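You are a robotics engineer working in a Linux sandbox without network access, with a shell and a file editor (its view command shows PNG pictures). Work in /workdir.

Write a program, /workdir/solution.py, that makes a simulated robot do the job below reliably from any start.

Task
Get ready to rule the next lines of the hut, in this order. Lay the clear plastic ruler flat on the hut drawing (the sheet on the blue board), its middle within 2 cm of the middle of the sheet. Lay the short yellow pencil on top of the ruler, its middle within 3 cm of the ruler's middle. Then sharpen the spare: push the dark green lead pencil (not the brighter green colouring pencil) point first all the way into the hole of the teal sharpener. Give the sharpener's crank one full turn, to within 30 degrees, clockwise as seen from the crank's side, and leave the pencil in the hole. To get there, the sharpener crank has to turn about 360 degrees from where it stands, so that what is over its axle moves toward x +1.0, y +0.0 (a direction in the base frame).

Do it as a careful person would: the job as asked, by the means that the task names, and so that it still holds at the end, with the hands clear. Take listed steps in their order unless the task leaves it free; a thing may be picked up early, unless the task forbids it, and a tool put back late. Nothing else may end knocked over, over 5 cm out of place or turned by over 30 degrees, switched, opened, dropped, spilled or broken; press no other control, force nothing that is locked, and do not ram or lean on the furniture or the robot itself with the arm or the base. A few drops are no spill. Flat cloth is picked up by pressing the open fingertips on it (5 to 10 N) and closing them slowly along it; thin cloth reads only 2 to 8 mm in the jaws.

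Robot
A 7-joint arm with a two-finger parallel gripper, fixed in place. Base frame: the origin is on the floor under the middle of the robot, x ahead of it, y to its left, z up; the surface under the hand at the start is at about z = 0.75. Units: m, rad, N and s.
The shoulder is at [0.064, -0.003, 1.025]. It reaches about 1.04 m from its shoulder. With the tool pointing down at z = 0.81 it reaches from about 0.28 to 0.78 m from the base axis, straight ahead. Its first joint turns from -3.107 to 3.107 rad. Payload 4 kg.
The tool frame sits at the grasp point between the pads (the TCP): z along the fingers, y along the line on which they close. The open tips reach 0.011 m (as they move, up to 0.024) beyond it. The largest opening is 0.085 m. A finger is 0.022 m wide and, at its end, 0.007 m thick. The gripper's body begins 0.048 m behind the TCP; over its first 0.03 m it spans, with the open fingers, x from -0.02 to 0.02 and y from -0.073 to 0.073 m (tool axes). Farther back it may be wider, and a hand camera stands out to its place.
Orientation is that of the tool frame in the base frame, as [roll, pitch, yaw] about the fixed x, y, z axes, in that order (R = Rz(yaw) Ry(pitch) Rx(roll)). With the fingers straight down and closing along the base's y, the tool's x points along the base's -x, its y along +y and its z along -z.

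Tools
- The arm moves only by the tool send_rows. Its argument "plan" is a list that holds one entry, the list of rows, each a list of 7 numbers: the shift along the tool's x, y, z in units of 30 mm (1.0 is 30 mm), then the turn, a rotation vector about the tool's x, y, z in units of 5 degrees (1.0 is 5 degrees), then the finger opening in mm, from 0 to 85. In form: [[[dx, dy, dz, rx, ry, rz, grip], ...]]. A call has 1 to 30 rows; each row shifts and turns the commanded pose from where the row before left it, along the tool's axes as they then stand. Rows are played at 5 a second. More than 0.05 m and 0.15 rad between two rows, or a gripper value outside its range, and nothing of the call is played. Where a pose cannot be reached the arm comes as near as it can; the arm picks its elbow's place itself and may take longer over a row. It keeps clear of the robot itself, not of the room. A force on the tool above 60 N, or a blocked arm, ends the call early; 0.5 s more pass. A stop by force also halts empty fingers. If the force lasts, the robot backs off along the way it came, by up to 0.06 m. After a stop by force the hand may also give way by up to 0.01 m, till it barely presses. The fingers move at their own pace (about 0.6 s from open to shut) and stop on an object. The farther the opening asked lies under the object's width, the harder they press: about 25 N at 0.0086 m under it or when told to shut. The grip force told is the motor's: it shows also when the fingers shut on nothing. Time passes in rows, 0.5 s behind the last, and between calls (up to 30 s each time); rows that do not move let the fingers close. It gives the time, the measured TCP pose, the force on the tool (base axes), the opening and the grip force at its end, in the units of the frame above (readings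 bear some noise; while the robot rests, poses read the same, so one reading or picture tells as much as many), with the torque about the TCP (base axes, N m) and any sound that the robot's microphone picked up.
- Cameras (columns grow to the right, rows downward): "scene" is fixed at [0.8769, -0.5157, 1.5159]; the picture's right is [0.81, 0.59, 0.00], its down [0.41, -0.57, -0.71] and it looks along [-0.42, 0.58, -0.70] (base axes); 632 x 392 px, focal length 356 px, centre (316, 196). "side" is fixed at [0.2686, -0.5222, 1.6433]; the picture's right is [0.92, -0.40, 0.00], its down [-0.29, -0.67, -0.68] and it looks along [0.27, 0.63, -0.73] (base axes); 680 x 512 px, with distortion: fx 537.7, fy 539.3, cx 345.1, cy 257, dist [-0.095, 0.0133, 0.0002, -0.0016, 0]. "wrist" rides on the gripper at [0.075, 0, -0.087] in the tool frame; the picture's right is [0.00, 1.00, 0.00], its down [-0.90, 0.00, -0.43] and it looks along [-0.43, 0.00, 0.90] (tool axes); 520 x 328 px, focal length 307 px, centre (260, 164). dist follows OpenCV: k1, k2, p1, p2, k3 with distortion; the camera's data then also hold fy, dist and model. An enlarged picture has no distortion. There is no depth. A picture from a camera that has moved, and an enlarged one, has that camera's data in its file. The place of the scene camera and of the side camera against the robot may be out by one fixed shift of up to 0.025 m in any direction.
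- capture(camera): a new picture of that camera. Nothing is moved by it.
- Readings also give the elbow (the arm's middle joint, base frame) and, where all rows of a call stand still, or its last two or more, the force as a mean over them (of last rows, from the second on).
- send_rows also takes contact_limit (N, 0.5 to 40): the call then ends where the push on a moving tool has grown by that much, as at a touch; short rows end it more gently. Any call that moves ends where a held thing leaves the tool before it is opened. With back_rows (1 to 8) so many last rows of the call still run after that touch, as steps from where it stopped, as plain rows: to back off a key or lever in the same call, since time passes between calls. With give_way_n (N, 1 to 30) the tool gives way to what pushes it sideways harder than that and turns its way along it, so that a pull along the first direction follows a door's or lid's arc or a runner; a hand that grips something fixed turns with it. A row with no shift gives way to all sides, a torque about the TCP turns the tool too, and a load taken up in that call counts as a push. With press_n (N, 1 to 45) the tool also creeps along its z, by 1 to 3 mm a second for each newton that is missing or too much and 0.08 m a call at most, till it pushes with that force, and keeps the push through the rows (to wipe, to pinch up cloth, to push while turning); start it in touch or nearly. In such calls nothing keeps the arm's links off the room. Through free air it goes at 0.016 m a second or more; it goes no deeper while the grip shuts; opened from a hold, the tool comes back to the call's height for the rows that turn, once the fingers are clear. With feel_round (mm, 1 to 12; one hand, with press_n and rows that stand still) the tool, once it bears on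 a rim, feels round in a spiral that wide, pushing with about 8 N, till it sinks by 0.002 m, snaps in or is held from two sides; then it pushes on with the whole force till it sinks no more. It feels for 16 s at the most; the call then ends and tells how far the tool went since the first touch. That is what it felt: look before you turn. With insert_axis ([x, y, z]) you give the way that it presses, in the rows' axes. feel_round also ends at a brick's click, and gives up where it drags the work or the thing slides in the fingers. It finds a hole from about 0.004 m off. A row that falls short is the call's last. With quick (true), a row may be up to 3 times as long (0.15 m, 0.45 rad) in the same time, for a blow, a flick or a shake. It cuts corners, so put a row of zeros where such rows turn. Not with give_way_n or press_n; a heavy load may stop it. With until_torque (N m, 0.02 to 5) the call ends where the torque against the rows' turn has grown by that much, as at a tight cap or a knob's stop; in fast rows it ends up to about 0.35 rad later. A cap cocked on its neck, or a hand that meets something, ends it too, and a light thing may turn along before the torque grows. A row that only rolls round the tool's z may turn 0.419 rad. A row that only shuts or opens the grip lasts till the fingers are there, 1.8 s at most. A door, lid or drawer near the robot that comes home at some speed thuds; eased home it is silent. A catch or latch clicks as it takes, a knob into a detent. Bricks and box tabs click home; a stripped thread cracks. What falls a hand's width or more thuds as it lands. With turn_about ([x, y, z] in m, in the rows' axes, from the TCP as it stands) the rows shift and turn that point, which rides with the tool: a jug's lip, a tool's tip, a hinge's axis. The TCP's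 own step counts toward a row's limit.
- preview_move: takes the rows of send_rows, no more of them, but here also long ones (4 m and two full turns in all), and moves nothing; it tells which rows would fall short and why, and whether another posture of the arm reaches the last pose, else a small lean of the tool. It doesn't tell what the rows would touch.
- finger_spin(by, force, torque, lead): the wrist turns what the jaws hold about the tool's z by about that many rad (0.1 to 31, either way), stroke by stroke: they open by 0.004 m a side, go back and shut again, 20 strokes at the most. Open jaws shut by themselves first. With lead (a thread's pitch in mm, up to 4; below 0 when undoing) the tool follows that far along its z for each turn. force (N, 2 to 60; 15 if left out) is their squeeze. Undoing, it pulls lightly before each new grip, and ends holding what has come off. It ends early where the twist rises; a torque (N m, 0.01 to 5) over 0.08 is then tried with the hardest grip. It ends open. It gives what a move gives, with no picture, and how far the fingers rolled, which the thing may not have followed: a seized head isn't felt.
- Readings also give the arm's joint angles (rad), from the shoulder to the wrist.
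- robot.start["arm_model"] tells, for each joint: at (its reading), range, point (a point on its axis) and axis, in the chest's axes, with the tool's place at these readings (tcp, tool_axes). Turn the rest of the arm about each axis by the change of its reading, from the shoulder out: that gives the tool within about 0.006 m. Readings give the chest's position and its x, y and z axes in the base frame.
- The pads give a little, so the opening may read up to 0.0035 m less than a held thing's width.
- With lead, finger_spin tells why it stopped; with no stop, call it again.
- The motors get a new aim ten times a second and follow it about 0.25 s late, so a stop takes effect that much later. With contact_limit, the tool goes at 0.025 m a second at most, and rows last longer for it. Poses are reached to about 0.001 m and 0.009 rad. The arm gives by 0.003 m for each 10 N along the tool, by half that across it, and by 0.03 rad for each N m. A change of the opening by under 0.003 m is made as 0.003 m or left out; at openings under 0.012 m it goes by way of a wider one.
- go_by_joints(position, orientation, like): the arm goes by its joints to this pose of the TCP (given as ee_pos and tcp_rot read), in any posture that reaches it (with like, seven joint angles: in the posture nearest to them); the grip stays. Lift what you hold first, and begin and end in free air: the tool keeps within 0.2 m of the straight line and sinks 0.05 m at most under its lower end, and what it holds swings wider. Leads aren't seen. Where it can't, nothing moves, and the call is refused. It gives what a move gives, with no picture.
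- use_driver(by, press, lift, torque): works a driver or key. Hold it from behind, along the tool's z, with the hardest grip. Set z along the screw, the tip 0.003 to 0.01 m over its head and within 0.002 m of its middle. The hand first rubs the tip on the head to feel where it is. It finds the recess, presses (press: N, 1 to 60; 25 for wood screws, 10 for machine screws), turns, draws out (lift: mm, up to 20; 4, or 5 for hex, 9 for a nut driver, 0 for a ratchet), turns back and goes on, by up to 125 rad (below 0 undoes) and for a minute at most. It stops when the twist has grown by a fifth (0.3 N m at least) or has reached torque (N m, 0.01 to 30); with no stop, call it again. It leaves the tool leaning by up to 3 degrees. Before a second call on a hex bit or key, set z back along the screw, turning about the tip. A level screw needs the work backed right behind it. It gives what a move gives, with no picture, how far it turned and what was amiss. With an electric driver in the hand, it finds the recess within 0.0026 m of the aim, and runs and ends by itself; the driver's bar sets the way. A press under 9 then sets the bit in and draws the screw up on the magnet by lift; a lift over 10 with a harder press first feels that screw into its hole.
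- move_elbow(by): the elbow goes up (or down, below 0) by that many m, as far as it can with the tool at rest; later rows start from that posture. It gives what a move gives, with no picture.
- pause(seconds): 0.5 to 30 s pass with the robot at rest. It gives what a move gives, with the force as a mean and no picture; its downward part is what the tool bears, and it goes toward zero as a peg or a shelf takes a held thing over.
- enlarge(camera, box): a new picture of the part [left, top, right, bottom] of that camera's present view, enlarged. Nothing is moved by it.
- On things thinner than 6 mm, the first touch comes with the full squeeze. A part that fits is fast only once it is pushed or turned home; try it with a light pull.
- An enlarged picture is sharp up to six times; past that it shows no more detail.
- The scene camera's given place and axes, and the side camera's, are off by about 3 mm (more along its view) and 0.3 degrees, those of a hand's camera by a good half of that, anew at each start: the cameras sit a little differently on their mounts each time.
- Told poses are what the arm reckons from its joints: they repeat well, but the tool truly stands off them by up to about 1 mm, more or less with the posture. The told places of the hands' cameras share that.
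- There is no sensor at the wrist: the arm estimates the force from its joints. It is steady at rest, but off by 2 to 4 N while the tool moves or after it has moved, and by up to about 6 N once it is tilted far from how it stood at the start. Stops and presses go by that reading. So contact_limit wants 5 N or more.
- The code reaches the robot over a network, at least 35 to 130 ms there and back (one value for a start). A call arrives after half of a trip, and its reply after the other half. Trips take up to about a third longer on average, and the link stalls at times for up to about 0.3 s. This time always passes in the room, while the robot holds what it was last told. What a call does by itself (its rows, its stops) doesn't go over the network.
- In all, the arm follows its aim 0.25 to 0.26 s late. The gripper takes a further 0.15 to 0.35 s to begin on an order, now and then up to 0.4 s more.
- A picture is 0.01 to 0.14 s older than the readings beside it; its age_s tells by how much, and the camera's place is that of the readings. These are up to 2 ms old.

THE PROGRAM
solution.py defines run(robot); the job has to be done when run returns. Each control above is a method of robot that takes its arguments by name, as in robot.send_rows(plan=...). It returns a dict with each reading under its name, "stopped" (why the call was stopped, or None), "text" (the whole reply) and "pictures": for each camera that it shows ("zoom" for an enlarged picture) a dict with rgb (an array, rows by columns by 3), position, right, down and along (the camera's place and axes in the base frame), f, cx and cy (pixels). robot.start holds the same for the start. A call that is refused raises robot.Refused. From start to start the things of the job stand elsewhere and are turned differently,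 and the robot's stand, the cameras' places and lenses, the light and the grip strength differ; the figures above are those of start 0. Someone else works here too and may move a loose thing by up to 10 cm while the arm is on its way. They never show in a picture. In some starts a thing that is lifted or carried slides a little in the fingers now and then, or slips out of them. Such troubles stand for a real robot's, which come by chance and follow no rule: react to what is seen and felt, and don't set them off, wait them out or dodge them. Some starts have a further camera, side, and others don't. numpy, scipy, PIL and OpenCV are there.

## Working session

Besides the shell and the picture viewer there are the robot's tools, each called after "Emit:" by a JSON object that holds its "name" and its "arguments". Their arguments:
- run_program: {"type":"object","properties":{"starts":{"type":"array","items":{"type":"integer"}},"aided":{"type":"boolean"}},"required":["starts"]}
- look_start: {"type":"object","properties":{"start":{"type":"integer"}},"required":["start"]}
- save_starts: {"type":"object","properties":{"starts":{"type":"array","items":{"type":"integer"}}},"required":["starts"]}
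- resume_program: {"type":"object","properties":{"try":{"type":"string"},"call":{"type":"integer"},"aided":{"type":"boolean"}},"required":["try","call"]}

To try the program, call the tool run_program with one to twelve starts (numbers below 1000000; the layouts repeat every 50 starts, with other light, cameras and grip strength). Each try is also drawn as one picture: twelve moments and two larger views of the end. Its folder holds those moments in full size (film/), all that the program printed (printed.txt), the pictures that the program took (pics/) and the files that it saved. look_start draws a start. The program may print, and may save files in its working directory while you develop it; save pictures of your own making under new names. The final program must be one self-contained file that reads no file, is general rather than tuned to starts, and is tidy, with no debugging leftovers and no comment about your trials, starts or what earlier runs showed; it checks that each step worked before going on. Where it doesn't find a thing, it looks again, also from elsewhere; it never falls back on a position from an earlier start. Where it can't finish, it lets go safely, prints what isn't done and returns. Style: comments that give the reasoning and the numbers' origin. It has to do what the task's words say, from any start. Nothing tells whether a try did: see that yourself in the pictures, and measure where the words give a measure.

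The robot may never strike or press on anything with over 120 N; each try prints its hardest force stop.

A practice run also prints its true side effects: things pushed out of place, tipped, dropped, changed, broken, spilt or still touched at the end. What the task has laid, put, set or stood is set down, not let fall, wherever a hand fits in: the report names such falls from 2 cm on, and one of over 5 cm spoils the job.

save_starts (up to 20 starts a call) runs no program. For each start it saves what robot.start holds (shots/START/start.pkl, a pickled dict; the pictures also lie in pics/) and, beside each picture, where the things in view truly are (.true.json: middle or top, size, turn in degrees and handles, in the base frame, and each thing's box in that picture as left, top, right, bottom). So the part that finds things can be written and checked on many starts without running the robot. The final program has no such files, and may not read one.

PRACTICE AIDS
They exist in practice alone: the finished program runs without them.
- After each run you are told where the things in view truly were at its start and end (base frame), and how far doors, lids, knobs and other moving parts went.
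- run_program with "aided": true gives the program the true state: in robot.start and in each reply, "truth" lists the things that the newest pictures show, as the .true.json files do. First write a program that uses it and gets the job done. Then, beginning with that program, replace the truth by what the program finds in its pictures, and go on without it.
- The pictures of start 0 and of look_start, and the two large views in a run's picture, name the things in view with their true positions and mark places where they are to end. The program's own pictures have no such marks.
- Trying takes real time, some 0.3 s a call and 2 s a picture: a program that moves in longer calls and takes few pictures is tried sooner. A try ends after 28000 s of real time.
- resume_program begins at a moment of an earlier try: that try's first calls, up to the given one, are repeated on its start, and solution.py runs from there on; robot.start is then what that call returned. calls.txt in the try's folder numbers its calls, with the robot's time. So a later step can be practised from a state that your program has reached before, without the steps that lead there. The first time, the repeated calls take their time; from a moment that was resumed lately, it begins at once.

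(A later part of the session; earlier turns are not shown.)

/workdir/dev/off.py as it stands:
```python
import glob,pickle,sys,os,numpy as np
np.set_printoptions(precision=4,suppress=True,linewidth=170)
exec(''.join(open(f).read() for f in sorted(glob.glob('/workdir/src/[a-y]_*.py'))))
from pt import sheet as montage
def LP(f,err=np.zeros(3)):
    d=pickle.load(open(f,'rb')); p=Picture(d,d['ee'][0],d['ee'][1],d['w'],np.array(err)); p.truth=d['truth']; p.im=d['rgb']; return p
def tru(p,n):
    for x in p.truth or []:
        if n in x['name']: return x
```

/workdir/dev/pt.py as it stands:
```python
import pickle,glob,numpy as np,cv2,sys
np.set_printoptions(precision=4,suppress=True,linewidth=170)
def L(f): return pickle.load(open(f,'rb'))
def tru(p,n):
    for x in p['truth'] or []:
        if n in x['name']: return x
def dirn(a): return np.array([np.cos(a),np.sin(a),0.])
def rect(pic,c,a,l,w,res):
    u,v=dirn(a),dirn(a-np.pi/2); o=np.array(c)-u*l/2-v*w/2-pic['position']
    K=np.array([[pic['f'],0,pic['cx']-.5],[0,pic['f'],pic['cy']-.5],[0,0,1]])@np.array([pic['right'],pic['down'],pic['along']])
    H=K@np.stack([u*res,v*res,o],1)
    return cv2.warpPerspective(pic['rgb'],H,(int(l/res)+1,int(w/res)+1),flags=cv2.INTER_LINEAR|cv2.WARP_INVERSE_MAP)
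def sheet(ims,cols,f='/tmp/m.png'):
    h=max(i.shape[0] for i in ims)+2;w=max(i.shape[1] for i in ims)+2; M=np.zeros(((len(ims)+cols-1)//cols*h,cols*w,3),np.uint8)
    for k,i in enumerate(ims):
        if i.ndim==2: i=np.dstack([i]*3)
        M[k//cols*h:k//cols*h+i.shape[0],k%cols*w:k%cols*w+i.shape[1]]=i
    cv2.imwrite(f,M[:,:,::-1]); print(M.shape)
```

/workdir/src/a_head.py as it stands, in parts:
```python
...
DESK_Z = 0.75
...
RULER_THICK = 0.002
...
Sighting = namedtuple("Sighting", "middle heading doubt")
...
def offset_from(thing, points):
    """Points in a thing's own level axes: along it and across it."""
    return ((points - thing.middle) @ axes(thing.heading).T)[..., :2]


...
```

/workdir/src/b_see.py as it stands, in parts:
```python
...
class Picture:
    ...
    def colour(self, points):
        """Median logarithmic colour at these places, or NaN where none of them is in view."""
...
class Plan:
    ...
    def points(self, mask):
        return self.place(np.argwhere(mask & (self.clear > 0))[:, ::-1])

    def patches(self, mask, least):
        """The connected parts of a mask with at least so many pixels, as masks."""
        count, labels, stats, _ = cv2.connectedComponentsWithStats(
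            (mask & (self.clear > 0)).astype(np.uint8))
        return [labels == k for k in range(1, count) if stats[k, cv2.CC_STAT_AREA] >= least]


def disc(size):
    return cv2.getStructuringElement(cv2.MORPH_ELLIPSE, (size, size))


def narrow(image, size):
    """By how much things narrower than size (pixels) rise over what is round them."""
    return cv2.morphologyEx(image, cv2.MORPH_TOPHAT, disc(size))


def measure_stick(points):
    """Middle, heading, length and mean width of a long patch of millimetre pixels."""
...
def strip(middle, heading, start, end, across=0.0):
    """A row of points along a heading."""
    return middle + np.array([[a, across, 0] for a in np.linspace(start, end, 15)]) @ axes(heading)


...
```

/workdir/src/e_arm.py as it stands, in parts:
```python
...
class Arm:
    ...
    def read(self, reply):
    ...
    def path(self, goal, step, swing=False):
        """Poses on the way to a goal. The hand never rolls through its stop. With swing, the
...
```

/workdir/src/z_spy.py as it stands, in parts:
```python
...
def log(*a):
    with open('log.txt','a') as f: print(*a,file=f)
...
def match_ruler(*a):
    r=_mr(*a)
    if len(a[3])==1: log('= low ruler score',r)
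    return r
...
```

View /workdir/start0/pics/000_side.png

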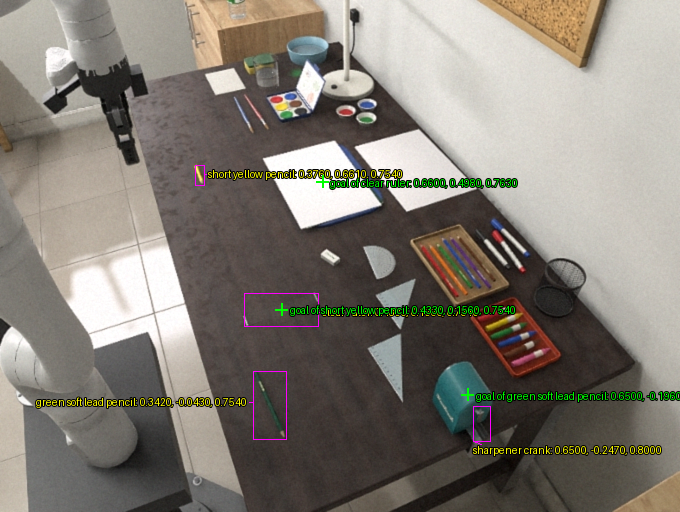

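Emit:
{"name": "run_program", "arguments": {"starts": [0,19], "aided": true}}

```text
start 0: the program ran to its end; ended at 244 s after 163 calls; force stops 0; side effects: none; picture: runs/019_start0/film.png
truly, at the start (base frame, m): clear ruler middle [0.433, 0.156, 0.751], turned 0.0 degrees; green writing pad top [0.66, 0.498, 0.763], turned -90.0 degrees; short yellow pencil middle [0.376, 0.661, 0.754], turned -90.0 degrees; green soft lead pencil middle [0.342, -0.043, 0.754], turned -87.0 degrees; hole of the pencil sharpener top [0.65, -0.196, 0.824], turned -90.0 degrees; sharpener crank middle [0.65, -0.247, 0.8], turned to 0.0 degrees (shut 0.0, open 360.0)
truly, at the end (base frame, m): clear ruler middle [0.655, 0.501, 0.764], turned 39.0 degrees; green writing pad top [0.66, 0.498, 0.763], turned -90.0 degrees; short yellow pencil middle [0.653, 0.497, 0.768], turned -142.0 degrees; green soft lead pencil middle [0.65, -0.121, 0.821], turned -90.0 degrees; hole of the pencil sharpener top [0.65, -0.196, 0.824], turned -90.0 degrees; sharpener crank middle [0.648, -0.247, 0.8], turned to 363.7 degrees (shut 0.0, open 360.0); long set square middle [0.599, -0.066, 0.751], turned -86.0 degrees; shavings drawer middle [0.65, -0.186, 0.768], slid to 0.0 (shut 0.0, open 0.05); even-sided set square middle [0.683, 0.064, 0.751], turned -86.0 degrees; green wax crayon middle [0.833, -0.086, 0.759], turned 0.0 degrees; red wax crayon middle [0.833, -0.04, 0.759], turned -2.0 degrees; yellow wax crayon middle [0.837, -0.063, 0.759], turned 2.0 degrees; blue wax crayon middle [0.837, -0.109, 0.759], turned -2.0 degrees; brown wax crayon middle [0.833, -0.132, 0.759], turned 2.0 degrees; orange crayon tray middle [0.835, -0.1, 0.757], turned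 -90.0 degrees; pink wax crayon middle [0.837, -0.155, 0.759], turned 0.0 degrees
truly, parts that move: sharpener crank turns from 0 (shut) to 360 (open) degrees: 0 at the start, 0 to 364.9 on the way, 363.7 at the end; lamp shade turns from -50 (shut) to 50 (open) degrees: -0 at the start, -0 to -0 on the way, -0 at the end; shavings drawer slides from 0 (shut) to 50 (open) mm: 0 at the start, 0 to 0 on the way, 0 at the end; ink pad lid turns from 0 (shut) to 170 (open) degrees: 170 at the start, 170 to 170 on the way, 170 at the end
Done.

start 19: the program ran to its end; ended at 380 s after 245 calls; force stops 0; side effects: none; picture: runs/019_start19/film.png
truly, at the start (base frame, m): clear ruler middle [0.259, 0.599, 0.751], turned 0.0 degrees; green writing pad top [0.61, 0.548, 0.763], turned -90.0 degrees; short yellow pencil middle [0.444, 0.464, 0.754], turned -90.0 degrees; green soft lead pencil middle [0.324, 0.07, 0.754], turned 76.0 degrees; hole of the pencil sharpener top [0.6, -0.146, 0.824], turned -90.0 degrees; sharpener crank middle [0.6, -0.197, 0.8], turned to 0.0 degrees (shut 0.0, open 360.0); long set square middle [0.549, -0.016, 0.751], turned -86.0 degrees; shavings drawer middle [0.6, -0.136, 0.768], slid to 0.0 (shut 0.0, open 0.05); even-sided set square middle [0.633, 0.114, 0.751], turned -86.0 degrees; green wax crayon middle [0.783, -0.036, 0.759], turned 0.0 degrees; brown wax crayon middle [0.783, -0.082, 0.759], turned 2.0 degrees; blue wax crayon middle [0.787, -0.059, 0.759], turned -2.0 degrees; red wax crayon middle [0.783, 0.01, 0.759], turned -2.0 degrees; yellow wax crayon middle [0.787, -0.013, 0.759], turned 2.0 degrees; pink wax crayon middle [0.787, -0.105, 0.759], turned 0.0 degrees; orange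 crayon tray middle [0.785, -0.05, 0.757], turned -90.0 degrees
truly, at the end (base frame, m): clear ruler middle [0.603, 0.548, 0.764], turned 45.0 degrees; green writing pad top [0.61, 0.548, 0.763], turned -90.0 degrees; short yellow pencil middle [0.601, 0.54, 0.768], turned -134.0 degrees; green soft lead pencil middle [0.6, -0.071, 0.821], turned -91.0 degrees; hole of the pencil sharpener top [0.6, -0.146, 0.824], turned -90.0 degrees; sharpener crank middle [0.598, -0.197, 0.8], turned to 364.7 degrees (shut 0.0, open 360.0); long set square middle [0.549, -0.016, 0.751], turned -86.0 degrees; shavings drawer middle [0.6, -0.136, 0.768], slid to 0.0 (shut 0.0, open 0.05); even-sided set square middle [0.633, 0.114, 0.751], turned -86.0 degrees; green wax crayon middle [0.783, -0.036, 0.759], turned 0.0 degrees; red wax crayon middle [0.783, 0.01, 0.759], turned -2.0 degrees; brown wax crayon middle [0.783, -0.082, 0.759], turned 2.0 degrees; yellow wax crayon middle [0.787, -0.013, 0.759], turned 2.0 degrees; blue wax crayon middle [0.787, -0.059, 0.759], turned -2.0 degrees; orange crayon tray middle [0.785, -0.05, 0.757], turned -90.0 degrees; pink wax crayon middle [0.787, -0.105, 0.759], turned 0.0 degrees
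truly, parts that move: sharpener crank turns from 0 (shut) to 360 (open) degrees: 0 at the start, -0.5 to 364.7 on the way, 364.7 at the end; shavings drawer slides from 0 (shut) to 50 (open) mm: 0 at the start, 0 to 0 on the way, 0 at the end; lamp shade turns from -50 (shut) to 50 (open) degrees: -0 at the start, -0 to -0 on the way, -0 at the end; ink pad lid turns from 0 (shut) to 170 (open) degrees: 170 at the start, 170 to 170 on the way, 170 at the end
Done.
```

```bash
cd /workdir && cat > lg.sh <<'EOF'
#!/bin/bash
# usage: lg.sh run [brief]
if [ -n "$2" ]; then grep -E "^[*=T]|Trace|Error|File" $1/log.txt | cut -c1-170; else
grep -v ">> green writ" $1/log.txt | sed -E "s/ q \[[^]]*\]//; s/stopped in row ([0-9]+): (.{25}).*/S\1 \2/; s/ +/ /g" | cut -c1-150; fi
EOF
./lg.sh runs/019_start0 b; echo; ./lg.sh runs/019_start19 b
```

```text
* get_bearings
* survey
= find sheet [0.653  0.4999 0.763 ] 89.9 doubt 0.19 err [-1.9 -7. ] -3.1
* measure_sharpener
= find sharpener [ 0.6486 -0.1887  0.814 ] 0.0 doubt 0.06
= measure_sharpener (Sighting(middle=array([ 0.6505, -0.1465,  0.824 ]), heading=np.float64(1.561590273149098), doubt=np.float64(0.3939173918356155)), array([0.0006, 0.00
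* lay_ruler
= find ruler [0.4318 0.1572 0.751 ] -1.5 doubt 0.56 err [ 1.2 -1.2] -1.5
* slide_ruler
TROUBLE ruler it is no longer where it was
* let_go
* lay_ruler
= find ruler [0.3924 0.1027 0.751 ] 7.0 doubt 0.80 err [-0.6 -1.7] 1.0
* slide_ruler
TROUBLE ruler it is no longer where it was
* let_go
* lay_ruler
= find ruler [0.3923 0.1037 0.751 ] 5.5 doubt 0.75 err [-0.6 -2.6] -0.5
* slide_ruler
= confirm True
= feel -0.5
* lay_ruler
= find ruler [0.3213 0.1816 0.751 ] 10.0 doubt 0.56 err [ 1.5 -0.9] -1.0
* slide_ruler
= confirm True
= feel -0.6
* lay_ruler
= find ruler [0.2795 0.2341 0.751 ] 14.0 doubt 0.68 err [-1.  -1.9] 1.0
* carry_ruler
= low ruler score (np.float32(1.474235), array([0.2767, 0.2329, 0.751 ]), np.float64(0.24434609527920415))
TROUBLE ruler it is no longer where it was
* let_go
* lay_ruler
= find ruler [0.2763 0.2325 0.751 ] 14.5 doubt 0.96 err [ 2.5 -1.1] 1.5
* carry_ruler
= low ruler score (np.float32(1.3735805), array([0.2734, 0.2317, 0.751 ]), np.float64(0.2530727415391757))
= confirm False
= feel -0.5
= feel 0.7
* lay_ruler
= find ruler [0.6559 0.5002 0.764 ] 38.0 doubt 0.56 err [0.5 0.6] -1.0
= find sheet [0.6547 0.5006 0.763 ] 89.8 doubt 0.19 err [-2.5 -5.3] -3.2
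* lay_yellow
= find yellow pencil [0.3764 0.6644 0.7535] 89.6 doubt 0.34 err [-3.4  0.3] -0.4
* take_pencil
= front_end [46.2553 -0.4602]
= confirm True
= feel -0.2
= feel -0.6
* lay_yellow
= find yellow pencil [0.6593 0.5031 0.7665] -142.0 doubt 0.67 err [8.8 0.9] -0.0
* insert_green
= find green pencil [ 0.3422 -0.0423  0.7535] 272.6 doubt 0.30 err [ 0.7 -0.2] -0.4
* take_pencil
= front_end [58.0607  1.5517]
= confirm True
= feel 0.2
= front_end [58.5227  0.5333]
= front_end [58.4673  0.0979]
= feel -0.2
* insert_green
= green_outside -0.04924143341323953
* turn_crank
= feel 0.3
= turn_crank [  0. 360.]
* turn_crank
= turn_crank [  0. 363.]
* insert_green
= green_outside -0.04882074920799073

* get_bearings
* survey
= find sheet [0.6028 0.5483 0.763 ] 89.9 doubt 0.19 err [-0.3 -7.2] -3.1
* measure_sharpener
= find sharpener [ 0.5981 -0.1395  0.814 ] 0.0 doubt 0.07
= measure_sharpener (Sighting(middle=array([ 0.6002, -0.0977,  0.824 ]), heading=np.float64(1.5656689690267391), doubt=np.float64(0.4192892814544215)), array([ 0.0013, -0
* lay_ruler
= find ruler [0.2587 0.597  0.751 ] -0.0 doubt 0.57 err [0.3 2. ] -0.0
* slide_ruler
TROUBLE ruler it is no longer where it was
* let_go
* lay_ruler
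= find ruler [0.2587 0.5974 0.751 ] 0.5 doubt 0.62 err [0.3 1.6] 0.5
* slide_ruler
= confirm True
= feel -0.2
* lay_ruler
= find ruler [0.2331 0.5978 0.751 ] 1.0 doubt 0.58 err [-0.   2.2] 1.0
* carry_ruler
= low ruler score (np.float32(3.8024623), array([0.2301, 0.5982, 0.751 ]), np.float64(0.017453292519941543))
= confirm True
= feel -0.8
= feel 1.5
* lay_ruler
= find ruler [0.6021 0.5461 0.764 ] 46.5 doubt 0.56 err [2.  0.6] 0.5
= find sheet [0.6034 0.5496 0.763 ] 90.0 doubt 0.19 err [-1.6 -6.6] -3.0
* lay_yellow
= find yellow pencil [0.4427 0.4704 0.7535] 90.0 doubt 0.59 err [-6.4 -1.3] 0.0
* take_pencil
= front_end [40.9367 -0.4001]
= confirm True
= feel 0.4
= feel 0.2
* lay_yellow
= find yellow pencil [0.6053 0.5454 0.7665] 46.2 doubt 0.68 err [-6.9 -0.7] 0.2
* insert_green
= find green pencil [0.3241 0.0687 0.7535] 76.0 doubt 0.29 err [1.2 0.4] -0.0
* take_pencil
= front_end [59.1617  0.2718]
= confirm True
= feel 0.4
= front_end [60.6682 -0.3702]
= front_end [63.2887 -0.6061]
= feel 0.8
TROUBLE green pencil the pencil does not go into the hole
* let_go
* insert_green
= find green pencil [0.3266 0.0688 0.7535] 75.6 doubt 0.30 err [ 1.2 -0.1] -0.4
* take_pencil
= front_end [nan nan]
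TROUBLE green pencil it is no longer where it was
* let_go
* insert_green
= find green pencil [0.2759 0.1161 0.7535] 76.1 doubt 0.25 err [0.9 0.2] 0.1
* take_pencil
= front_end [58.9619 -0.6185]
= confirm True
= feel 0.3
= front_end [58.2033 -0.2372]
= front_end [61.0078 -0.5851]
= feel 1.3
TROUBLE green pencil the pencil does not go into the hole
* let_go
* insert_green
= find green pencil [0.2742 0.1153 0.7535] 75.7 doubt 0.29 err [ 1.9 -0.3] -0.3
* take_pencil
= front_end [58.094  -0.6056]
= confirm True
= feel 0.5
= front_end [58.4887 -0.4235]
= front_end [61.0885 -0.4451]
= feel 0.7
TROUBLE green pencil the pencil does not go into the hole
* let_go
* insert_green
= find green pencil [0.2771 0.1152 0.7535] 75.6 doubt 0.31 err [1.7 0.5] -0.4
* take_pencil
= front_end [58.9168  0.8374]
= confirm True
= feel 0.1
= front_end [58.2745 -0.39  ]
= front_end [60.4639 -0.361 ]
= feel 2.4
* insert_green
= green_outside -0.04962500553720231
* turn_crank
= feel 0.1
= turn_crank [  0. 360.]
* turn_crank
= turn_crank [  0. 363.]
* insert_green
= green_outside -0.049636309182556224
```

View /workdir/runs/019_start19/film.png

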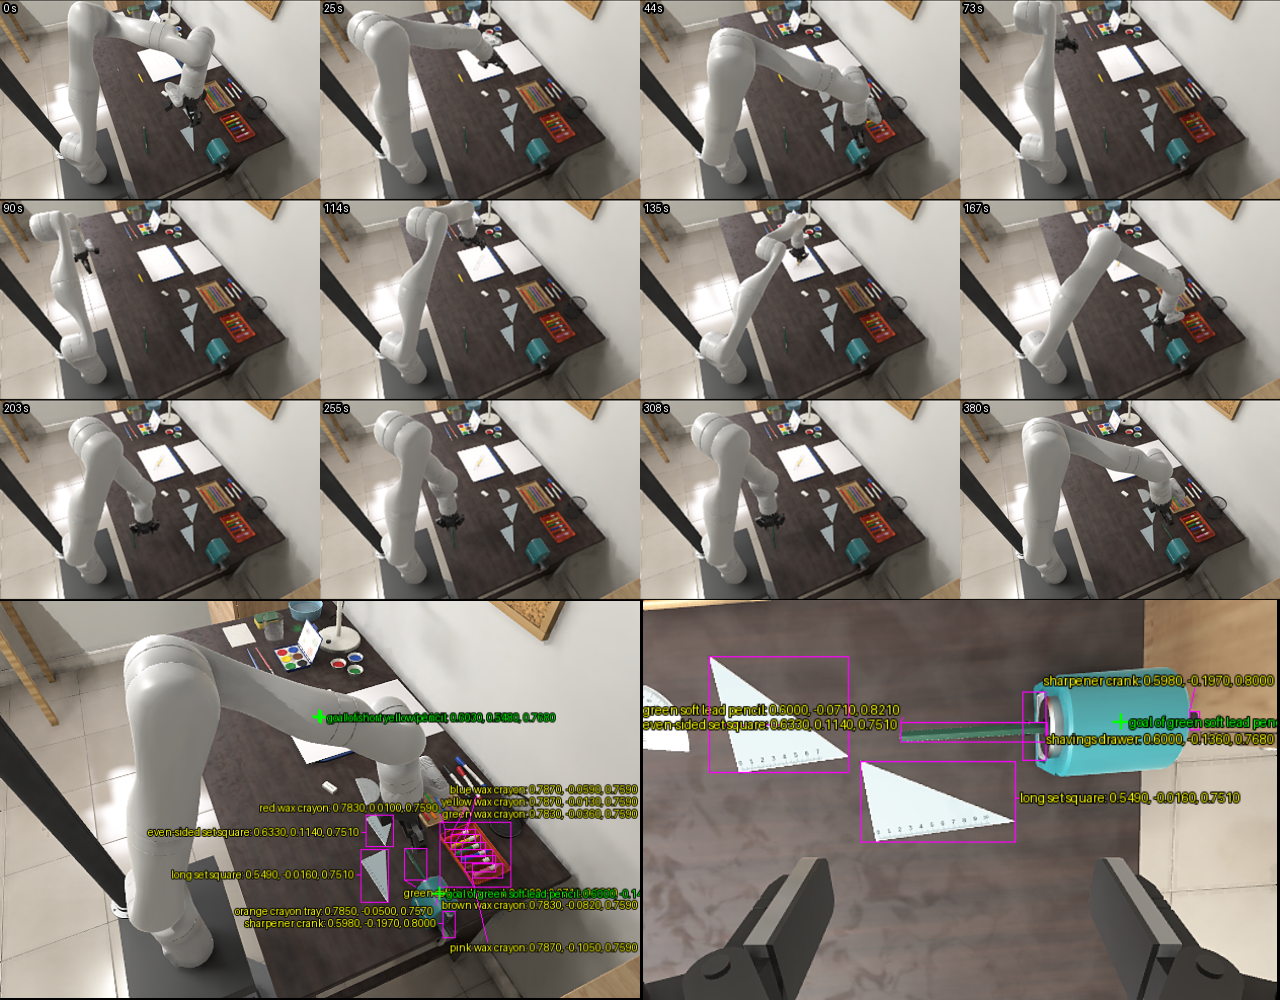

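```bash
cd /workdir && ./lg.sh runs/019_start19 | sed -n '/insert_green/,$p' | sed -n 1,62p; grep -m4 ">> green writ" runs/019_start19/log.txt; python - <<'EOF'
import pickle,glob
d=pickle.load(open(sorted(glob.glob('/workdir/runs/019_start19/p*.pkl'))[11],'rb'))
for t in d['truth']: 
    if 'pad' in t['name'] or 'sheet' in t['name']: print(t)
EOF
```

```text
* insert_green
 92 143s send 4 [0.6493 0.4208 0.9351] F [ 0 -2 1] w 85.1 
 93 pic
 94 144s send 1 [0.6449 0.4331 0.9346] F [ 1 -2 2] w 85.1 
 95 pic
 96 147s send 13 [0.3322 0.0689 0.951 ] F [ 0 -1 2] w 85.1 
 97 pic
= find green pencil [0.3241 0.0687 0.7535] 76.0 doubt 0.29 err [1.2 0.4] -0.0
* take_pencil
 98 150s send 9 [0.324 0.0693 0.8332] F [-1 -2 4] w 40.5 
 99 151s send 2 [0.3242 0.0687 0.7945] F [1 0 2] w 40.5 
 100 pic
= front_end [59.1617 0.2718]
= confirm True
 101 152s send 1 [0.3241 0.0687 0.7947] F [1 0 2] w 16.3 
 102 153s send 3 [0.324 0.0685 0.7839] F [ 0 -2 3] w 16.3 
 103 155s send 7 conta=5 [0.3245 0.0681 0.7744] F [ 0 -2 2] w 16.3 S7 the force on the tool cha
= feel 0.4
 104 156s send 1 [0.3244 0.068 0.7754] F [ 0 -2 2] w 16.3 
 105 157s send 1 [0.3244 0.068 0.7754] F [ 0 -2 2] w 8.0 
 >> green soft lea ([0.325, 0.07, 0.754], 76.0, 0, None) in tool [ 2. 0.1 21.4]
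 106 pic
= front_end [60.6682 -0.3702]
 107 159s send 5 [0.3242 0.0689 0.8054] F [ 0 -1 0] w 8.0 
 >> green soft lea ([0.325, 0.071, 0.784], 76.0, 0, None) in tool [ 2.2 0.3 21.4]
 108 165s send 30 [0.5499 0.0282 0.8062] F [-2 -2 2] w 8.0 
 >> green soft lea ([0.551, 0.025, 0.784], -59.0, 1, None) in tool [ 3.2 0.7 22.2]
 109 167s send 7 [0.6006 0.0076 0.8059] F [ 0 -1 2] w 8.0 
 >> green soft lea ([0.601, 0.004, 0.784], -90.0, 1, None) in tool [ 3.5 -0.4 21.9]
 110 168s send 2 [0.6006 0.0062 0.8453] F [0 0 0] w 8.0 
 >> green soft lea ([0.601, 0.003, 0.823], -90.0, 1, None) in tool [ 3.1 -0.4 22.3]
 111 169s send 2 [ 0.6005 -0.0102 0.8452] F [0 0 1] w 8.0 
 >> green soft lea ([0.601, -0.014, 0.823], -90.0, 1, None) in tool [ 4. -0.4 22.2]
 112 170s send 1 [ 0.6006 -0.0109 0.8463] F [-1 -1 2] w 8.0 
 >> green soft lea ([0.601, -0.014, 0.824], -90.0, 1, None) in tool [ 3.1 -0.6 22.3]
 113 171s send 1 [ 0.6006 -0.0107 0.8449] F [ 0 -2 1] w 8.0 
 >> green soft lea ([0.601, -0.014, 0.823], -90.0, 1, None) in tool [ 3.2 -0.4 21.9]
 114 172s send 1 [ 0.6006 -0.0108 0.8461] F [ 0 -2 1] w 8.0 
 >> green soft lea ([0.601, -0.014, 0.824], -90.0, 1, None) in tool [ 3.1 -0.4 22.1]
 115 pic
= front_end [63.2887 -0.6061]
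 116 173s send 2 [0.6007 0.0083 0.8449] F [-1 -2 2] w 8.0 
 >> green soft lea ([0.601, 0.005, 0.823], -91.0, 2, None) in tool [ 3.4 -0.2 21.9]
 117 174s send 4 [0.6007 0.0065 0.8053] F [-1 0 2] w 8.0 
 >> green soft lea ([0.601, 0.003, 0.784], -90.0, 1, None) in tool [ 3.5 -0.5 21.3]
 118 181s send 30 [0.377 0.0664 0.8053] F [ 0 -1 1] w 8.0 
 >> green soft lea ([0.379, 0.067, 0.784], 44.0, 2, None) in tool [ 1.9 1. 21.3]
 119 183s send 7 [0.3244 0.0684 0.805 ] F [ 0 -1 2] w 8.0 
 >> green soft lea ([0.325, 0.07, 0.783], 76.0, 2, None) in tool [ 1.7 0.1 22. ]
 120 184s send 3 [0.3232 0.0686 0.7822] F [-1 -4 4] w 8.0 
 >> green soft lea ([0.324, 0.07, 0.76], 76.0, 3, None) in tool [ 1.6 0.5 22.2]
 121 185s send 1 [0.3246 0.0685 0.7835] F [-1 -2 3] w 8.0 
 >> green soft lea ([0.325, 0.07, 0.762], 76.0, 3, None) in tool [ 1.5 0.1 21.5]
 122 187s send 7 conta=5 [0.324 0.0692 0.7758] F [ 0 -1 2] w 7.1 S7 the force on the tool cha
 >> green soft lea ([0.325, 0.071, 0.754], 76.0, 33, None) in tool [ 1.9 0.6 21.8]
= feel 0.8
 123 187s send 1 [0.3241 0.0693 0.7766] F [ 0 -1 2] w 7.1 
 >> green soft lea ([0.325, 0.071, 0.755], 76.0, 33, None) in tool [ 1.8 0.5 21.6]
 124 189s send 1 [0.3241 0.0693 0.7766] F [ 0 -2 1] w 15.2 
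 >> green soft lea ([0.327, 0.07, 0.754], 76.0, 60, None) in tool [ 1.4 2.5 22.6]
 125 190s send 4 [0.3241 0.069 0.8023] F [ 0 -1 1] w 15.2 
TROUBLE green pencil the pencil does not go into the hole
      >> green writing  ([0.61, 0.548, 0.761], 93.0, 0, None) in tool [259.1  42.4 340.2]
      >> green writing  ([0.61, 0.548, 0.763], -90.0, None, None) in tool [259.4  42.4 338.2]
      >> green writing  ([0.61, 0.548, 0.761], 93.0, 0, None) in tool [259.1  42.4 340.2]
      >> green writing  ([0.61, 0.548, 0.763], -90.0, None, None) in tool [135.7 422.2 319.2]
{'name': 'green writing pad', 'top': [0.61, 0.548, 0.763], 'size': [0.3, 0.22], 'yaw': -90.0}
{'name': 'green writing pad', 'centre': [0.61, 0.548, 0.761], 'size': [0.29, 0.208, 0.003], 'yaw': 93.0, 'tilt': 0, 'foot_top_z': [0.76, 0.763]}
```

```bash
cd /workdir && ./lg.sh runs/019_start0 | sed -n '/lay_ruler/,/lay_yellow/p' | cut -c1-110
```

```text
* lay_ruler
 32 53s send 17 [0.3884 0.141 0.9447] F [-1 0 1] w 85.0 
 33 pic
= find ruler [0.4318 0.1572 0.751 ] -1.5 doubt 0.56 err [ 1.2 -1.2] -1.5
* slide_ruler
 34 56s send 5 [0.4772 0.1549 0.8271] F [ 1 -2 0] w 8.6 
 35 58s send 3 [0.4771 0.1559 0.7837] F [-2 0 1] w 8.6 
 >> clear ruler ([0.395, 0.105, 0.751], 6.0, 0, None) in tool [-80.6 53.2 32.8]
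 36 pic
 >> clear ruler ([0.392, 0.101, 0.751], 6.0, 0, None) in tool [-83.5 57.3 32.8]
TROUBLE ruler it is no longer where it was
* let_go
 37 59s send 1 [0.4763 0.1558 0.7838] F [0 0 0] w 16.4 
 38 61s send 4 [0.4769 0.1561 0.8071] F [-3 0 -2] w 16.4 
 39 62s send 4 [0.4764 0.1554 0.8676] F [-1 -1 -1] w 16.4 
* lay_ruler
 40 64s send 4 [0.4332 0.1398 0.947 ] F [-2 1 0] w 85.0 
 41 pic
 42 66s send 2 [0.4013 0.095 0.9475] F [-2 1 1] w 85.0 
 43 pic
= find ruler [0.3924 0.1027 0.751 ] 7.0 doubt 0.80 err [-0.6 -1.7] 1.0
* slide_ruler
 44 69s send 4 [0.4363 0.1082 0.825 ] F [-2 1 0] w 9.0 
 45 70s send 3 [0.4371 0.1081 0.784 ] F [-1 0 2] w 9.0 
 46 pic
TROUBLE ruler it is no longer where it was
* let_go
 47 71s send 1 [0.4371 0.1081 0.7841] F [-1 0 2] w 16.8 
 48 72s send 4 [0.4374 0.1087 0.8091] F [-2 0 -1] w 16.8 
 49 74s send 4 [0.4377 0.1082 0.8698] F [-1 2 -2] w 16.8 
* lay_ruler
 50 76s send 3 [0.3984 0.0971 0.9476] F [-2 1 1] w 85.0 
 51 pic
= find ruler [0.3923 0.1037 0.751 ] 5.5 doubt 0.75 err [-0.6 -2.6] -0.5
* slide_ruler
 52 79s send 4 [0.4367 0.1085 0.8265] F [-1 0 2] w 9.0 
 53 80s send 3 [0.4375 0.1076 0.7841] F [0 1 1] w 9.0 
 54 pic
= confirm True
 55 82s send 7 conta=5 [0.4373 0.1088 0.7755] F [0 0 0] w 9.0 S7 the force on the tool cha
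= feel -0.5
 56 83s send 2 press=7 [0.4374 0.1087 0.7752] F [-2 0 8] w 9.0 
 57 86s send 12 press=7 [0.3635 0.1964 0.7753] F [ 0 -3 8] w 9.0 
 >> clear ruler ([0.324, 0.18, 0.751], 11.0, 0, None) in tool [-40.9 12.4 24.4]
 58 87s send 4 [0.3631 0.1968 0.8025] F [-2 0 -1] w 9.0 
 >> clear ruler ([0.323, 0.181, 0.751], 11.0, 0, None) in tool [-41.3 11.7 51.6]
* lay_ruler
 59 89s send 5 [0.3143 0.1878 0.9536] F [ 1 0 -2] w 85.0 
 60 pic
= find ruler [0.3213 0.1816 0.751 ] 10.0 doubt 0.56 err [ 1.5 -0.9] -1.0
* slide_ruler
 61 92s send 4 [0.3658 0.1888 0.8251] F [-2 1 2] w 9.0 
 62 93s send 3 [0.3656 0.1901 0.7839] F [-3 1 0] w 9.0 
 63 pic
= confirm True
 64 95s send 6 conta=5 [0.3666 0.189 0.7754] F [-2 2 0] w 9.0 S6 the force on the tool cha
= feel -0.6
 65 96s send 2 press=7 [0.3667 0.1891 0.7751] F [-1 1 7] w 8.6 
 >> clear ruler ([0.323, 0.181, 0.751], 11.0, 1, None) in tool [-44.5 0.4 24. ]
 66 99s send 9 press=7 [0.3159 0.2538 0.7753] F [-2 1 1] w 8.2 
 >> clear ruler ([0.28, 0.232, 0.751], 13.0, 0, None) in tool [-39.3 14.8 24.3]
 67 100s send 4 [0.3166 0.2532 0.803 ] F [-2 0 0] w 8.2 
 >> clear ruler ([0.279, 0.232, 0.751], 13.0, 0, None) in tool [-40.6 14.1 52.2]
* lay_ruler
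 68 102s send 6 [0.2633 0.2363 0.9522] F [-3 2 -2] w 85.0 
 69 pic
= find ruler [0.2795 0.2341 0.751 ] 14.0 doubt 0.68 err [-1. -1.9] 1.0
* carry_ruler
 70 105s send 5 [0.2164 0.2193 0.8303] F [-1 0 0] w 44.5 
 71 106s send 3 [0.2165 0.218 0.7885] F [-3 1 0] w 44.5 
 72 pic
= low ruler score (np.float32(1.474235), array([0.2767, 0.2329, 0.751 ]), np.float64(0.24434609527920415))
TROUBLE ruler it is no longer where it was
* let_go
 73 108s send 1 [0.2165 0.218 0.7887] F [-1 1 -1] w 52.6 
 74 109s send 4 [0.2173 0.2182 0.8135] F [-2 0 -2] w 52.3 
 75 110s send 4 [0.2161 0.2181 0.8732] F [-2 0 0] w 52.3 
* lay_ruler
 76 112s send 6 [0.2271 0.2311 0.9525] F [-2 0 1] w 85.0 
 77 pic
= find ruler [0.2763 0.2325 0.751 ] 14.5 doubt 0.96 err [ 2.5 -1.1] 1.5
* carry_ruler
 78 115s send 6 [0.2126 0.2162 0.8285] F [0 1 2] w 44.5 
 79 116s send 2 [0.2138 0.2156 0.7897] F [-2 1 2] w 44.5 
 80 pic
= low ruler score (np.float32(1.3735805), array([0.2734, 0.2317, 0.751 ]), np.float64(0.2530727415391757))
= confirm False
 81 118s send 11 conta=5 [0.2133 0.2175 0.7687] F [-3 0 1] w 44.5 
= feel -0.5
 82 120s send 1 [0.2132 0.2174 0.7687] F [-3 0 1] w 28.5 
 >> clear ruler ([0.279, 0.233, 0.751], 13.0, 0, None) in tool [66.9 1.5 20.3]
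 83 122s send 6 [0.2134 0.2174 0.8088] F [-1 1 -2] w 28.1 
 >> clear ruler ([0.279, 0.233, 0.791], 13.0, 0, None) in tool [66.7 1.5 20.3]
 84 127s send 20 [0.6039 0.457 0.806 ] F [-2 0 0] w 28.1 
 >> clear ruler ([0.657, 0.499, 0.788], 38.0, 0, None) in tool [67.1 1.6 20.2]
 85 128s send 2 [0.6031 0.458 0.7958] F [1 1 0] w 28.1 
 >> clear ruler ([0.656, 0.501, 0.778], 39.0, 0, None) in tool [67.5 1.4 20.2]
 86 128s send 1 [0.6041 0.459 0.7946] F [-2 -1 0] w 28.1 
 >> clear ruler ([0.657, 0.502, 0.777], 39.0, 0, None) in tool [67.5 1.3 20. ]
 87 129s send 1 [0.6036 0.4584 0.7945] F [-2 0 0] w 28.1 
 >> clear ruler ([0.656, 0.501, 0.777], 39.0, 0, None) in tool [66.9 1.3 19.8]
 88 131s send 7 conta=5 [0.6035 0.4575 0.7874] F [-2 0 0] w 28.1 S7 the force on the tool cha
 >> clear ruler ([0.656, 0.5, 0.77], 39.0, 0, None) in tool [66.9 1.5 19.8]
= feel 0.7
 89 132s send 1 [0.6034 0.4574 0.7883] F [-1 -2 0] w 28.1 
 90 133s send 1 [0.6033 0.4575 0.7883] F [ 0 0 -1] w 36.7 
 >> clear ruler ([0.656, 0.501, 0.764], 39.0, 0, None) in tool [67.4 0.6 26.7]
 91 134s send 4 [0.6032 0.4576 0.8134] F [-1 0 0] w 36.7 
* lay_ruler
 92 136s send 5 [0.5117 0.3803 0.8338] F [-5 2 0] w 85.0 
 93 138s send 5 [0.5921 0.4487 0.9474] F [-3 0 -2] w 85.0 
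 94 pic
= find ruler [0.6559 0.5002 0.764 ] 38.0 doubt 0.56 err [0.5 0.6] -1.0
 95 140s send 7 [0.4729 0.3483 1.112 ] F [-2 1 0] w 85.0 
 96 pic
= find sheet [0.6547 0.5006 0.763 ] 89.8 doubt 0.19 err [-2.5 -5.3] -3.2
* lay_yellow
```

```bash
cd /workdir && ./lg.sh runs/019_start19 | grep -B2 -E "TROUBLE ruler|low ruler" | head; cat > /tmp/v.py <<'EOF'
import sys; sys.path[:0]=['dev','.']
from off import *
ims=[]
for f in sys.argv[2:]:
    r,n=f.split(':')
    p=LP(f'runs/{r}/p{int(n):03d}.pkl'); im=cv2.resize(np.ascontiguousarray(p.im),(520,328),interpolation=cv2.INTER_AREA); cv2.putText(im,f,(3,12),0,.45,(0,255,0)); ims.append(im)
montage(ims,int(sys.argv[1]))
EOF
python /tmp/v.py 3 019_start0:46 019_start0:54 019_start0:72 019_start0:77 019_start0:94 019_start19:115; cat dev/pt.py | grep -A12 "def sheet"
```

```text
 >> art brush ([0.515, 0.95, 0.755], -91.0, 0, None) in tool [ 212.6 -352. 28.7]
 >> art brush ([0.555, 0.95, 0.755], -88.0, 0, None) in tool [ 252.6 -351.8 28.6]
TROUBLE ruler it is no longer where it was
--
 54 91s send 2 [0.1672 0.5967 0.7886] F [ 2 -1 2] w 43.9 
 55 pic
= low ruler score (np.float32(3.8024623), array([0.2301, 0.5982, 0.751 ]), np.float64(0.017453292519941543))
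(660, 1566, 3)
def sheet(ims,cols,f='/tmp/m.png'):
    h=max(i.shape[0] for i in ims)+2;w=max(i.shape[1] for i in ims)+2; M=np.zeros(((len(ims)+cols-1)//cols*h,cols*w,3),np.uint8)
    for k,i in enumerate(ims):
        if i.ndim==2: i=np.dstack([i]*3)
        M[k//cols*h:k//cols*h+i.shape[0],k%cols*w:k%cols*w+i.shape[1]]=i
    cv2.imwrite(f,M[:,:,::-1]); print(M.shape)
```

View /tmp/m.png

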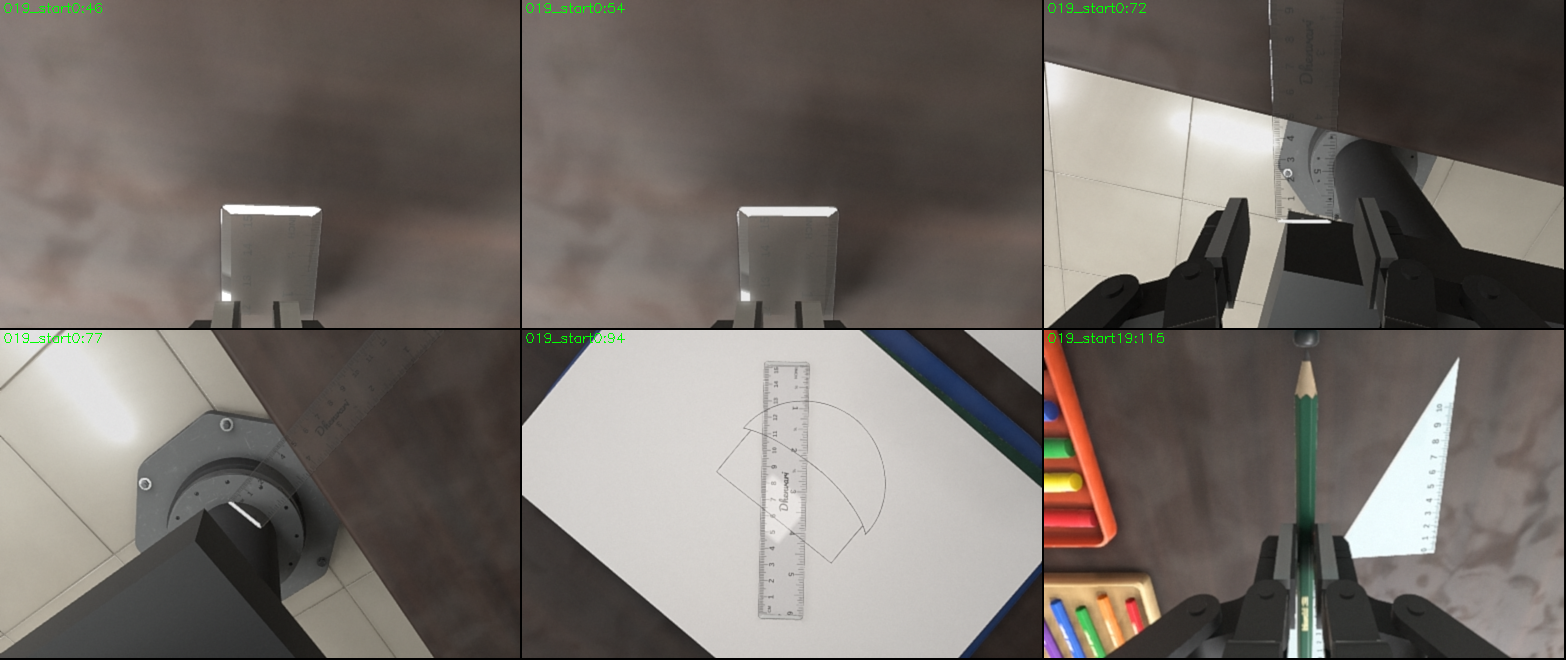

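```bash
cd /workdir && cat > /tmp/c.py <<'EOF'
import sys,re; sys.path[:0]=['dev','.']
from off import *
rng=np.random.default_rng(0)
for run in sys.argv[1:]:
    L=open(f'{run}/log.txt').read().split('\n'); mode=None
    for l in L:
        if l.startswith('= find ruler'):
            v=[float(x) for x in re.findall(r'-?\d+\.?\d*',l)]; R=Sighting(np.array(v[:3]),radians(v[3]),0)
        if l.startswith('* '): mode=l[2:]
        m=re.match(r'\s+(\d+) pic',l)
        if m and mode in('slide_ruler','carry_ruler'):
            p=LP(f'{run}/p{int(m[1]):03d}.pkl'); t=tru(p,'clear ruler')
            sc,mid,_=match_ruler(p,R.middle,0.03,[R.heading],0.0005)
            print(run[5:],m[1],mode[:5],f'{sc:.2f}',(offset_from(R,mid)*1000).round(1),'true',t and (offset_from(R,np.array(t['centre']))*1000).round(1))
EOF
python /tmp/c.py runs/019_start0 runs/019_start19
```

```text
019_start0 36 slide 0.86 [12.  4.] true [-38.3 -57.2]
019_start0 46 slide 1.49 [  0.5 -18.5] true [-0.6 -1.6]
019_start0 54 slide 1.43 [  1. -19.] true [-0.6 -2.7]
019_start0 63 slide 1.60 [  3.5 -16. ] true [ 1.6 -0.9]
019_start0 72 carry 2.34 [-23.    0.5] true [-1.  -1.9]
019_start0 80 carry 2.06 [-15.5   1.5] true [ 2.5 -1.2]
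019_start19 38 slide 1.52 [ -2.  -13.5] true [0.3 2. ]
019_start19 46 slide 1.51 [ -2.  -12.5] true [0.3 1.6]
019_start19 55 carry 4.36 [-7.   0.5] true [-0.1  2.2]
```

```bash
cd /workdir && cat > /tmp/d.py <<'EOF'
import sys,re; sys.path[:0]=['dev','.']
from off import *
for f in ['runs/019_start0/p046.pkl','runs/019_start0/p054.pkl','runs/019_start19/p038.pkl','runs/019_start19/p046.pkl']:
    picture=LP(f)
    plan = picture.plan(DESK_Z + RULER_THICK / 2)
    grey = plan.log.mean(axis=2)
    ridge = narrow(grey, 9)
    for patch in plan.patches(ridge > np.maximum(0.15, cv2.dilate(ridge, disc(9)) / 3), 30):
        middle, heading, length, width = measure_stick(plan.points(patch))
        bar, left, right = (picture.colour(strip(middle, heading, -0.01, 0.01, across)) for across in (0, 0.008, -0.008))
        print(f,middle,length,width,np.abs(left-right).max()/0.3,np.ptp(bar)/.5)
EOF
python /tmp/d.py; cat dev/e7.py | head -60; grep -n "26.4\|0.0264" dev/*.py | head
```

```text
runs/019_start0/p046.pkl [0.4638 0.1129 0.751 ] 0.03353496366089716 0.015260907341508048 0.13537407 0.21700764
runs/019_start0/p054.pkl [0.4685 0.1108 0.751 ] 0.02755207134794388 0.0030793092849362687 0.7733869 0.0043535233
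runs/019_start19/p038.pkl [0.3316 0.6014 0.751 ] 0.03350747480162631 0.014541559790335194 1.2956316 0.18636703
runs/019_start19/p046.pkl [0.3338 0.5977 0.751 ] 0.02613811358314353 0.002893955004217209 1.2159379 0.0026197433
def run(robot):
    a=Arm(robot)
    R=truth(robot.start,'ruler'); c=np.array(R['centre'])
    a.go([c[0],c[1],0.81],0,0,tag='look'); a.cap('wrist')
    k=0
    for td,pre,gw in [(td,pre,gw) for td in (8,15,30) for pre in (0.6,1.3) for gw in (26.2,25.8,25.4,25.0,24.5)]:
        R=truth(a.o,'ruler') or R; c=np.array(R['centre']); t=rad(td); h=rad(R['yaw']); 
        if np.cos(h)<0: h+=np.pi
        log('=====',td,pre,gw); k+=1
        g=c-dirn(h)*corner(t,28); z0=0.75+tipdrop(32,t)
        a.go([g[0],g[1],z0+0.006],h,t,grip=35,tag='over')
        for i in range(3):
            a.go([g[0],g[1],z0-0.004],step=0.001,contact_limit=5,tag='t'); z=a.cp.copy()
            if a.p[2]<z0+0.0007: break
        a.setgrip(29.5,'pre')
        if pre: a.go(a.cp-[0,0,pre/1000-0.0003],tag='p')
        a.setgrip(gw,'close')
        a.go(a.cp+[0,0,0.012],step=0.004,tag='lift')
        if truth(a.o,'ruler')['centre'][2]>0.755:
            p=a.cp.copy(); a.play(a.line(p+[0.0,0.12,0],h+0.6)); a.go(p,h,tag='shake')
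        log('TRUTH',truth(a.o,'ruler'))
        a.go(z+[0,0,0.002],step=0.01,tag='down'); a.setgrip(36,'open'); a.go(a.cp+[0,0,0.005],tag='up')
dev/e9.py:30:        a.setgrip(35); a.touch(g[2]-0.005,g[2]); a.setgrip(29.6,'pre'); a.go(a.cp-[0,0,0.0007],tag='press'); a.setgrip(26.4,'PINCH')
```

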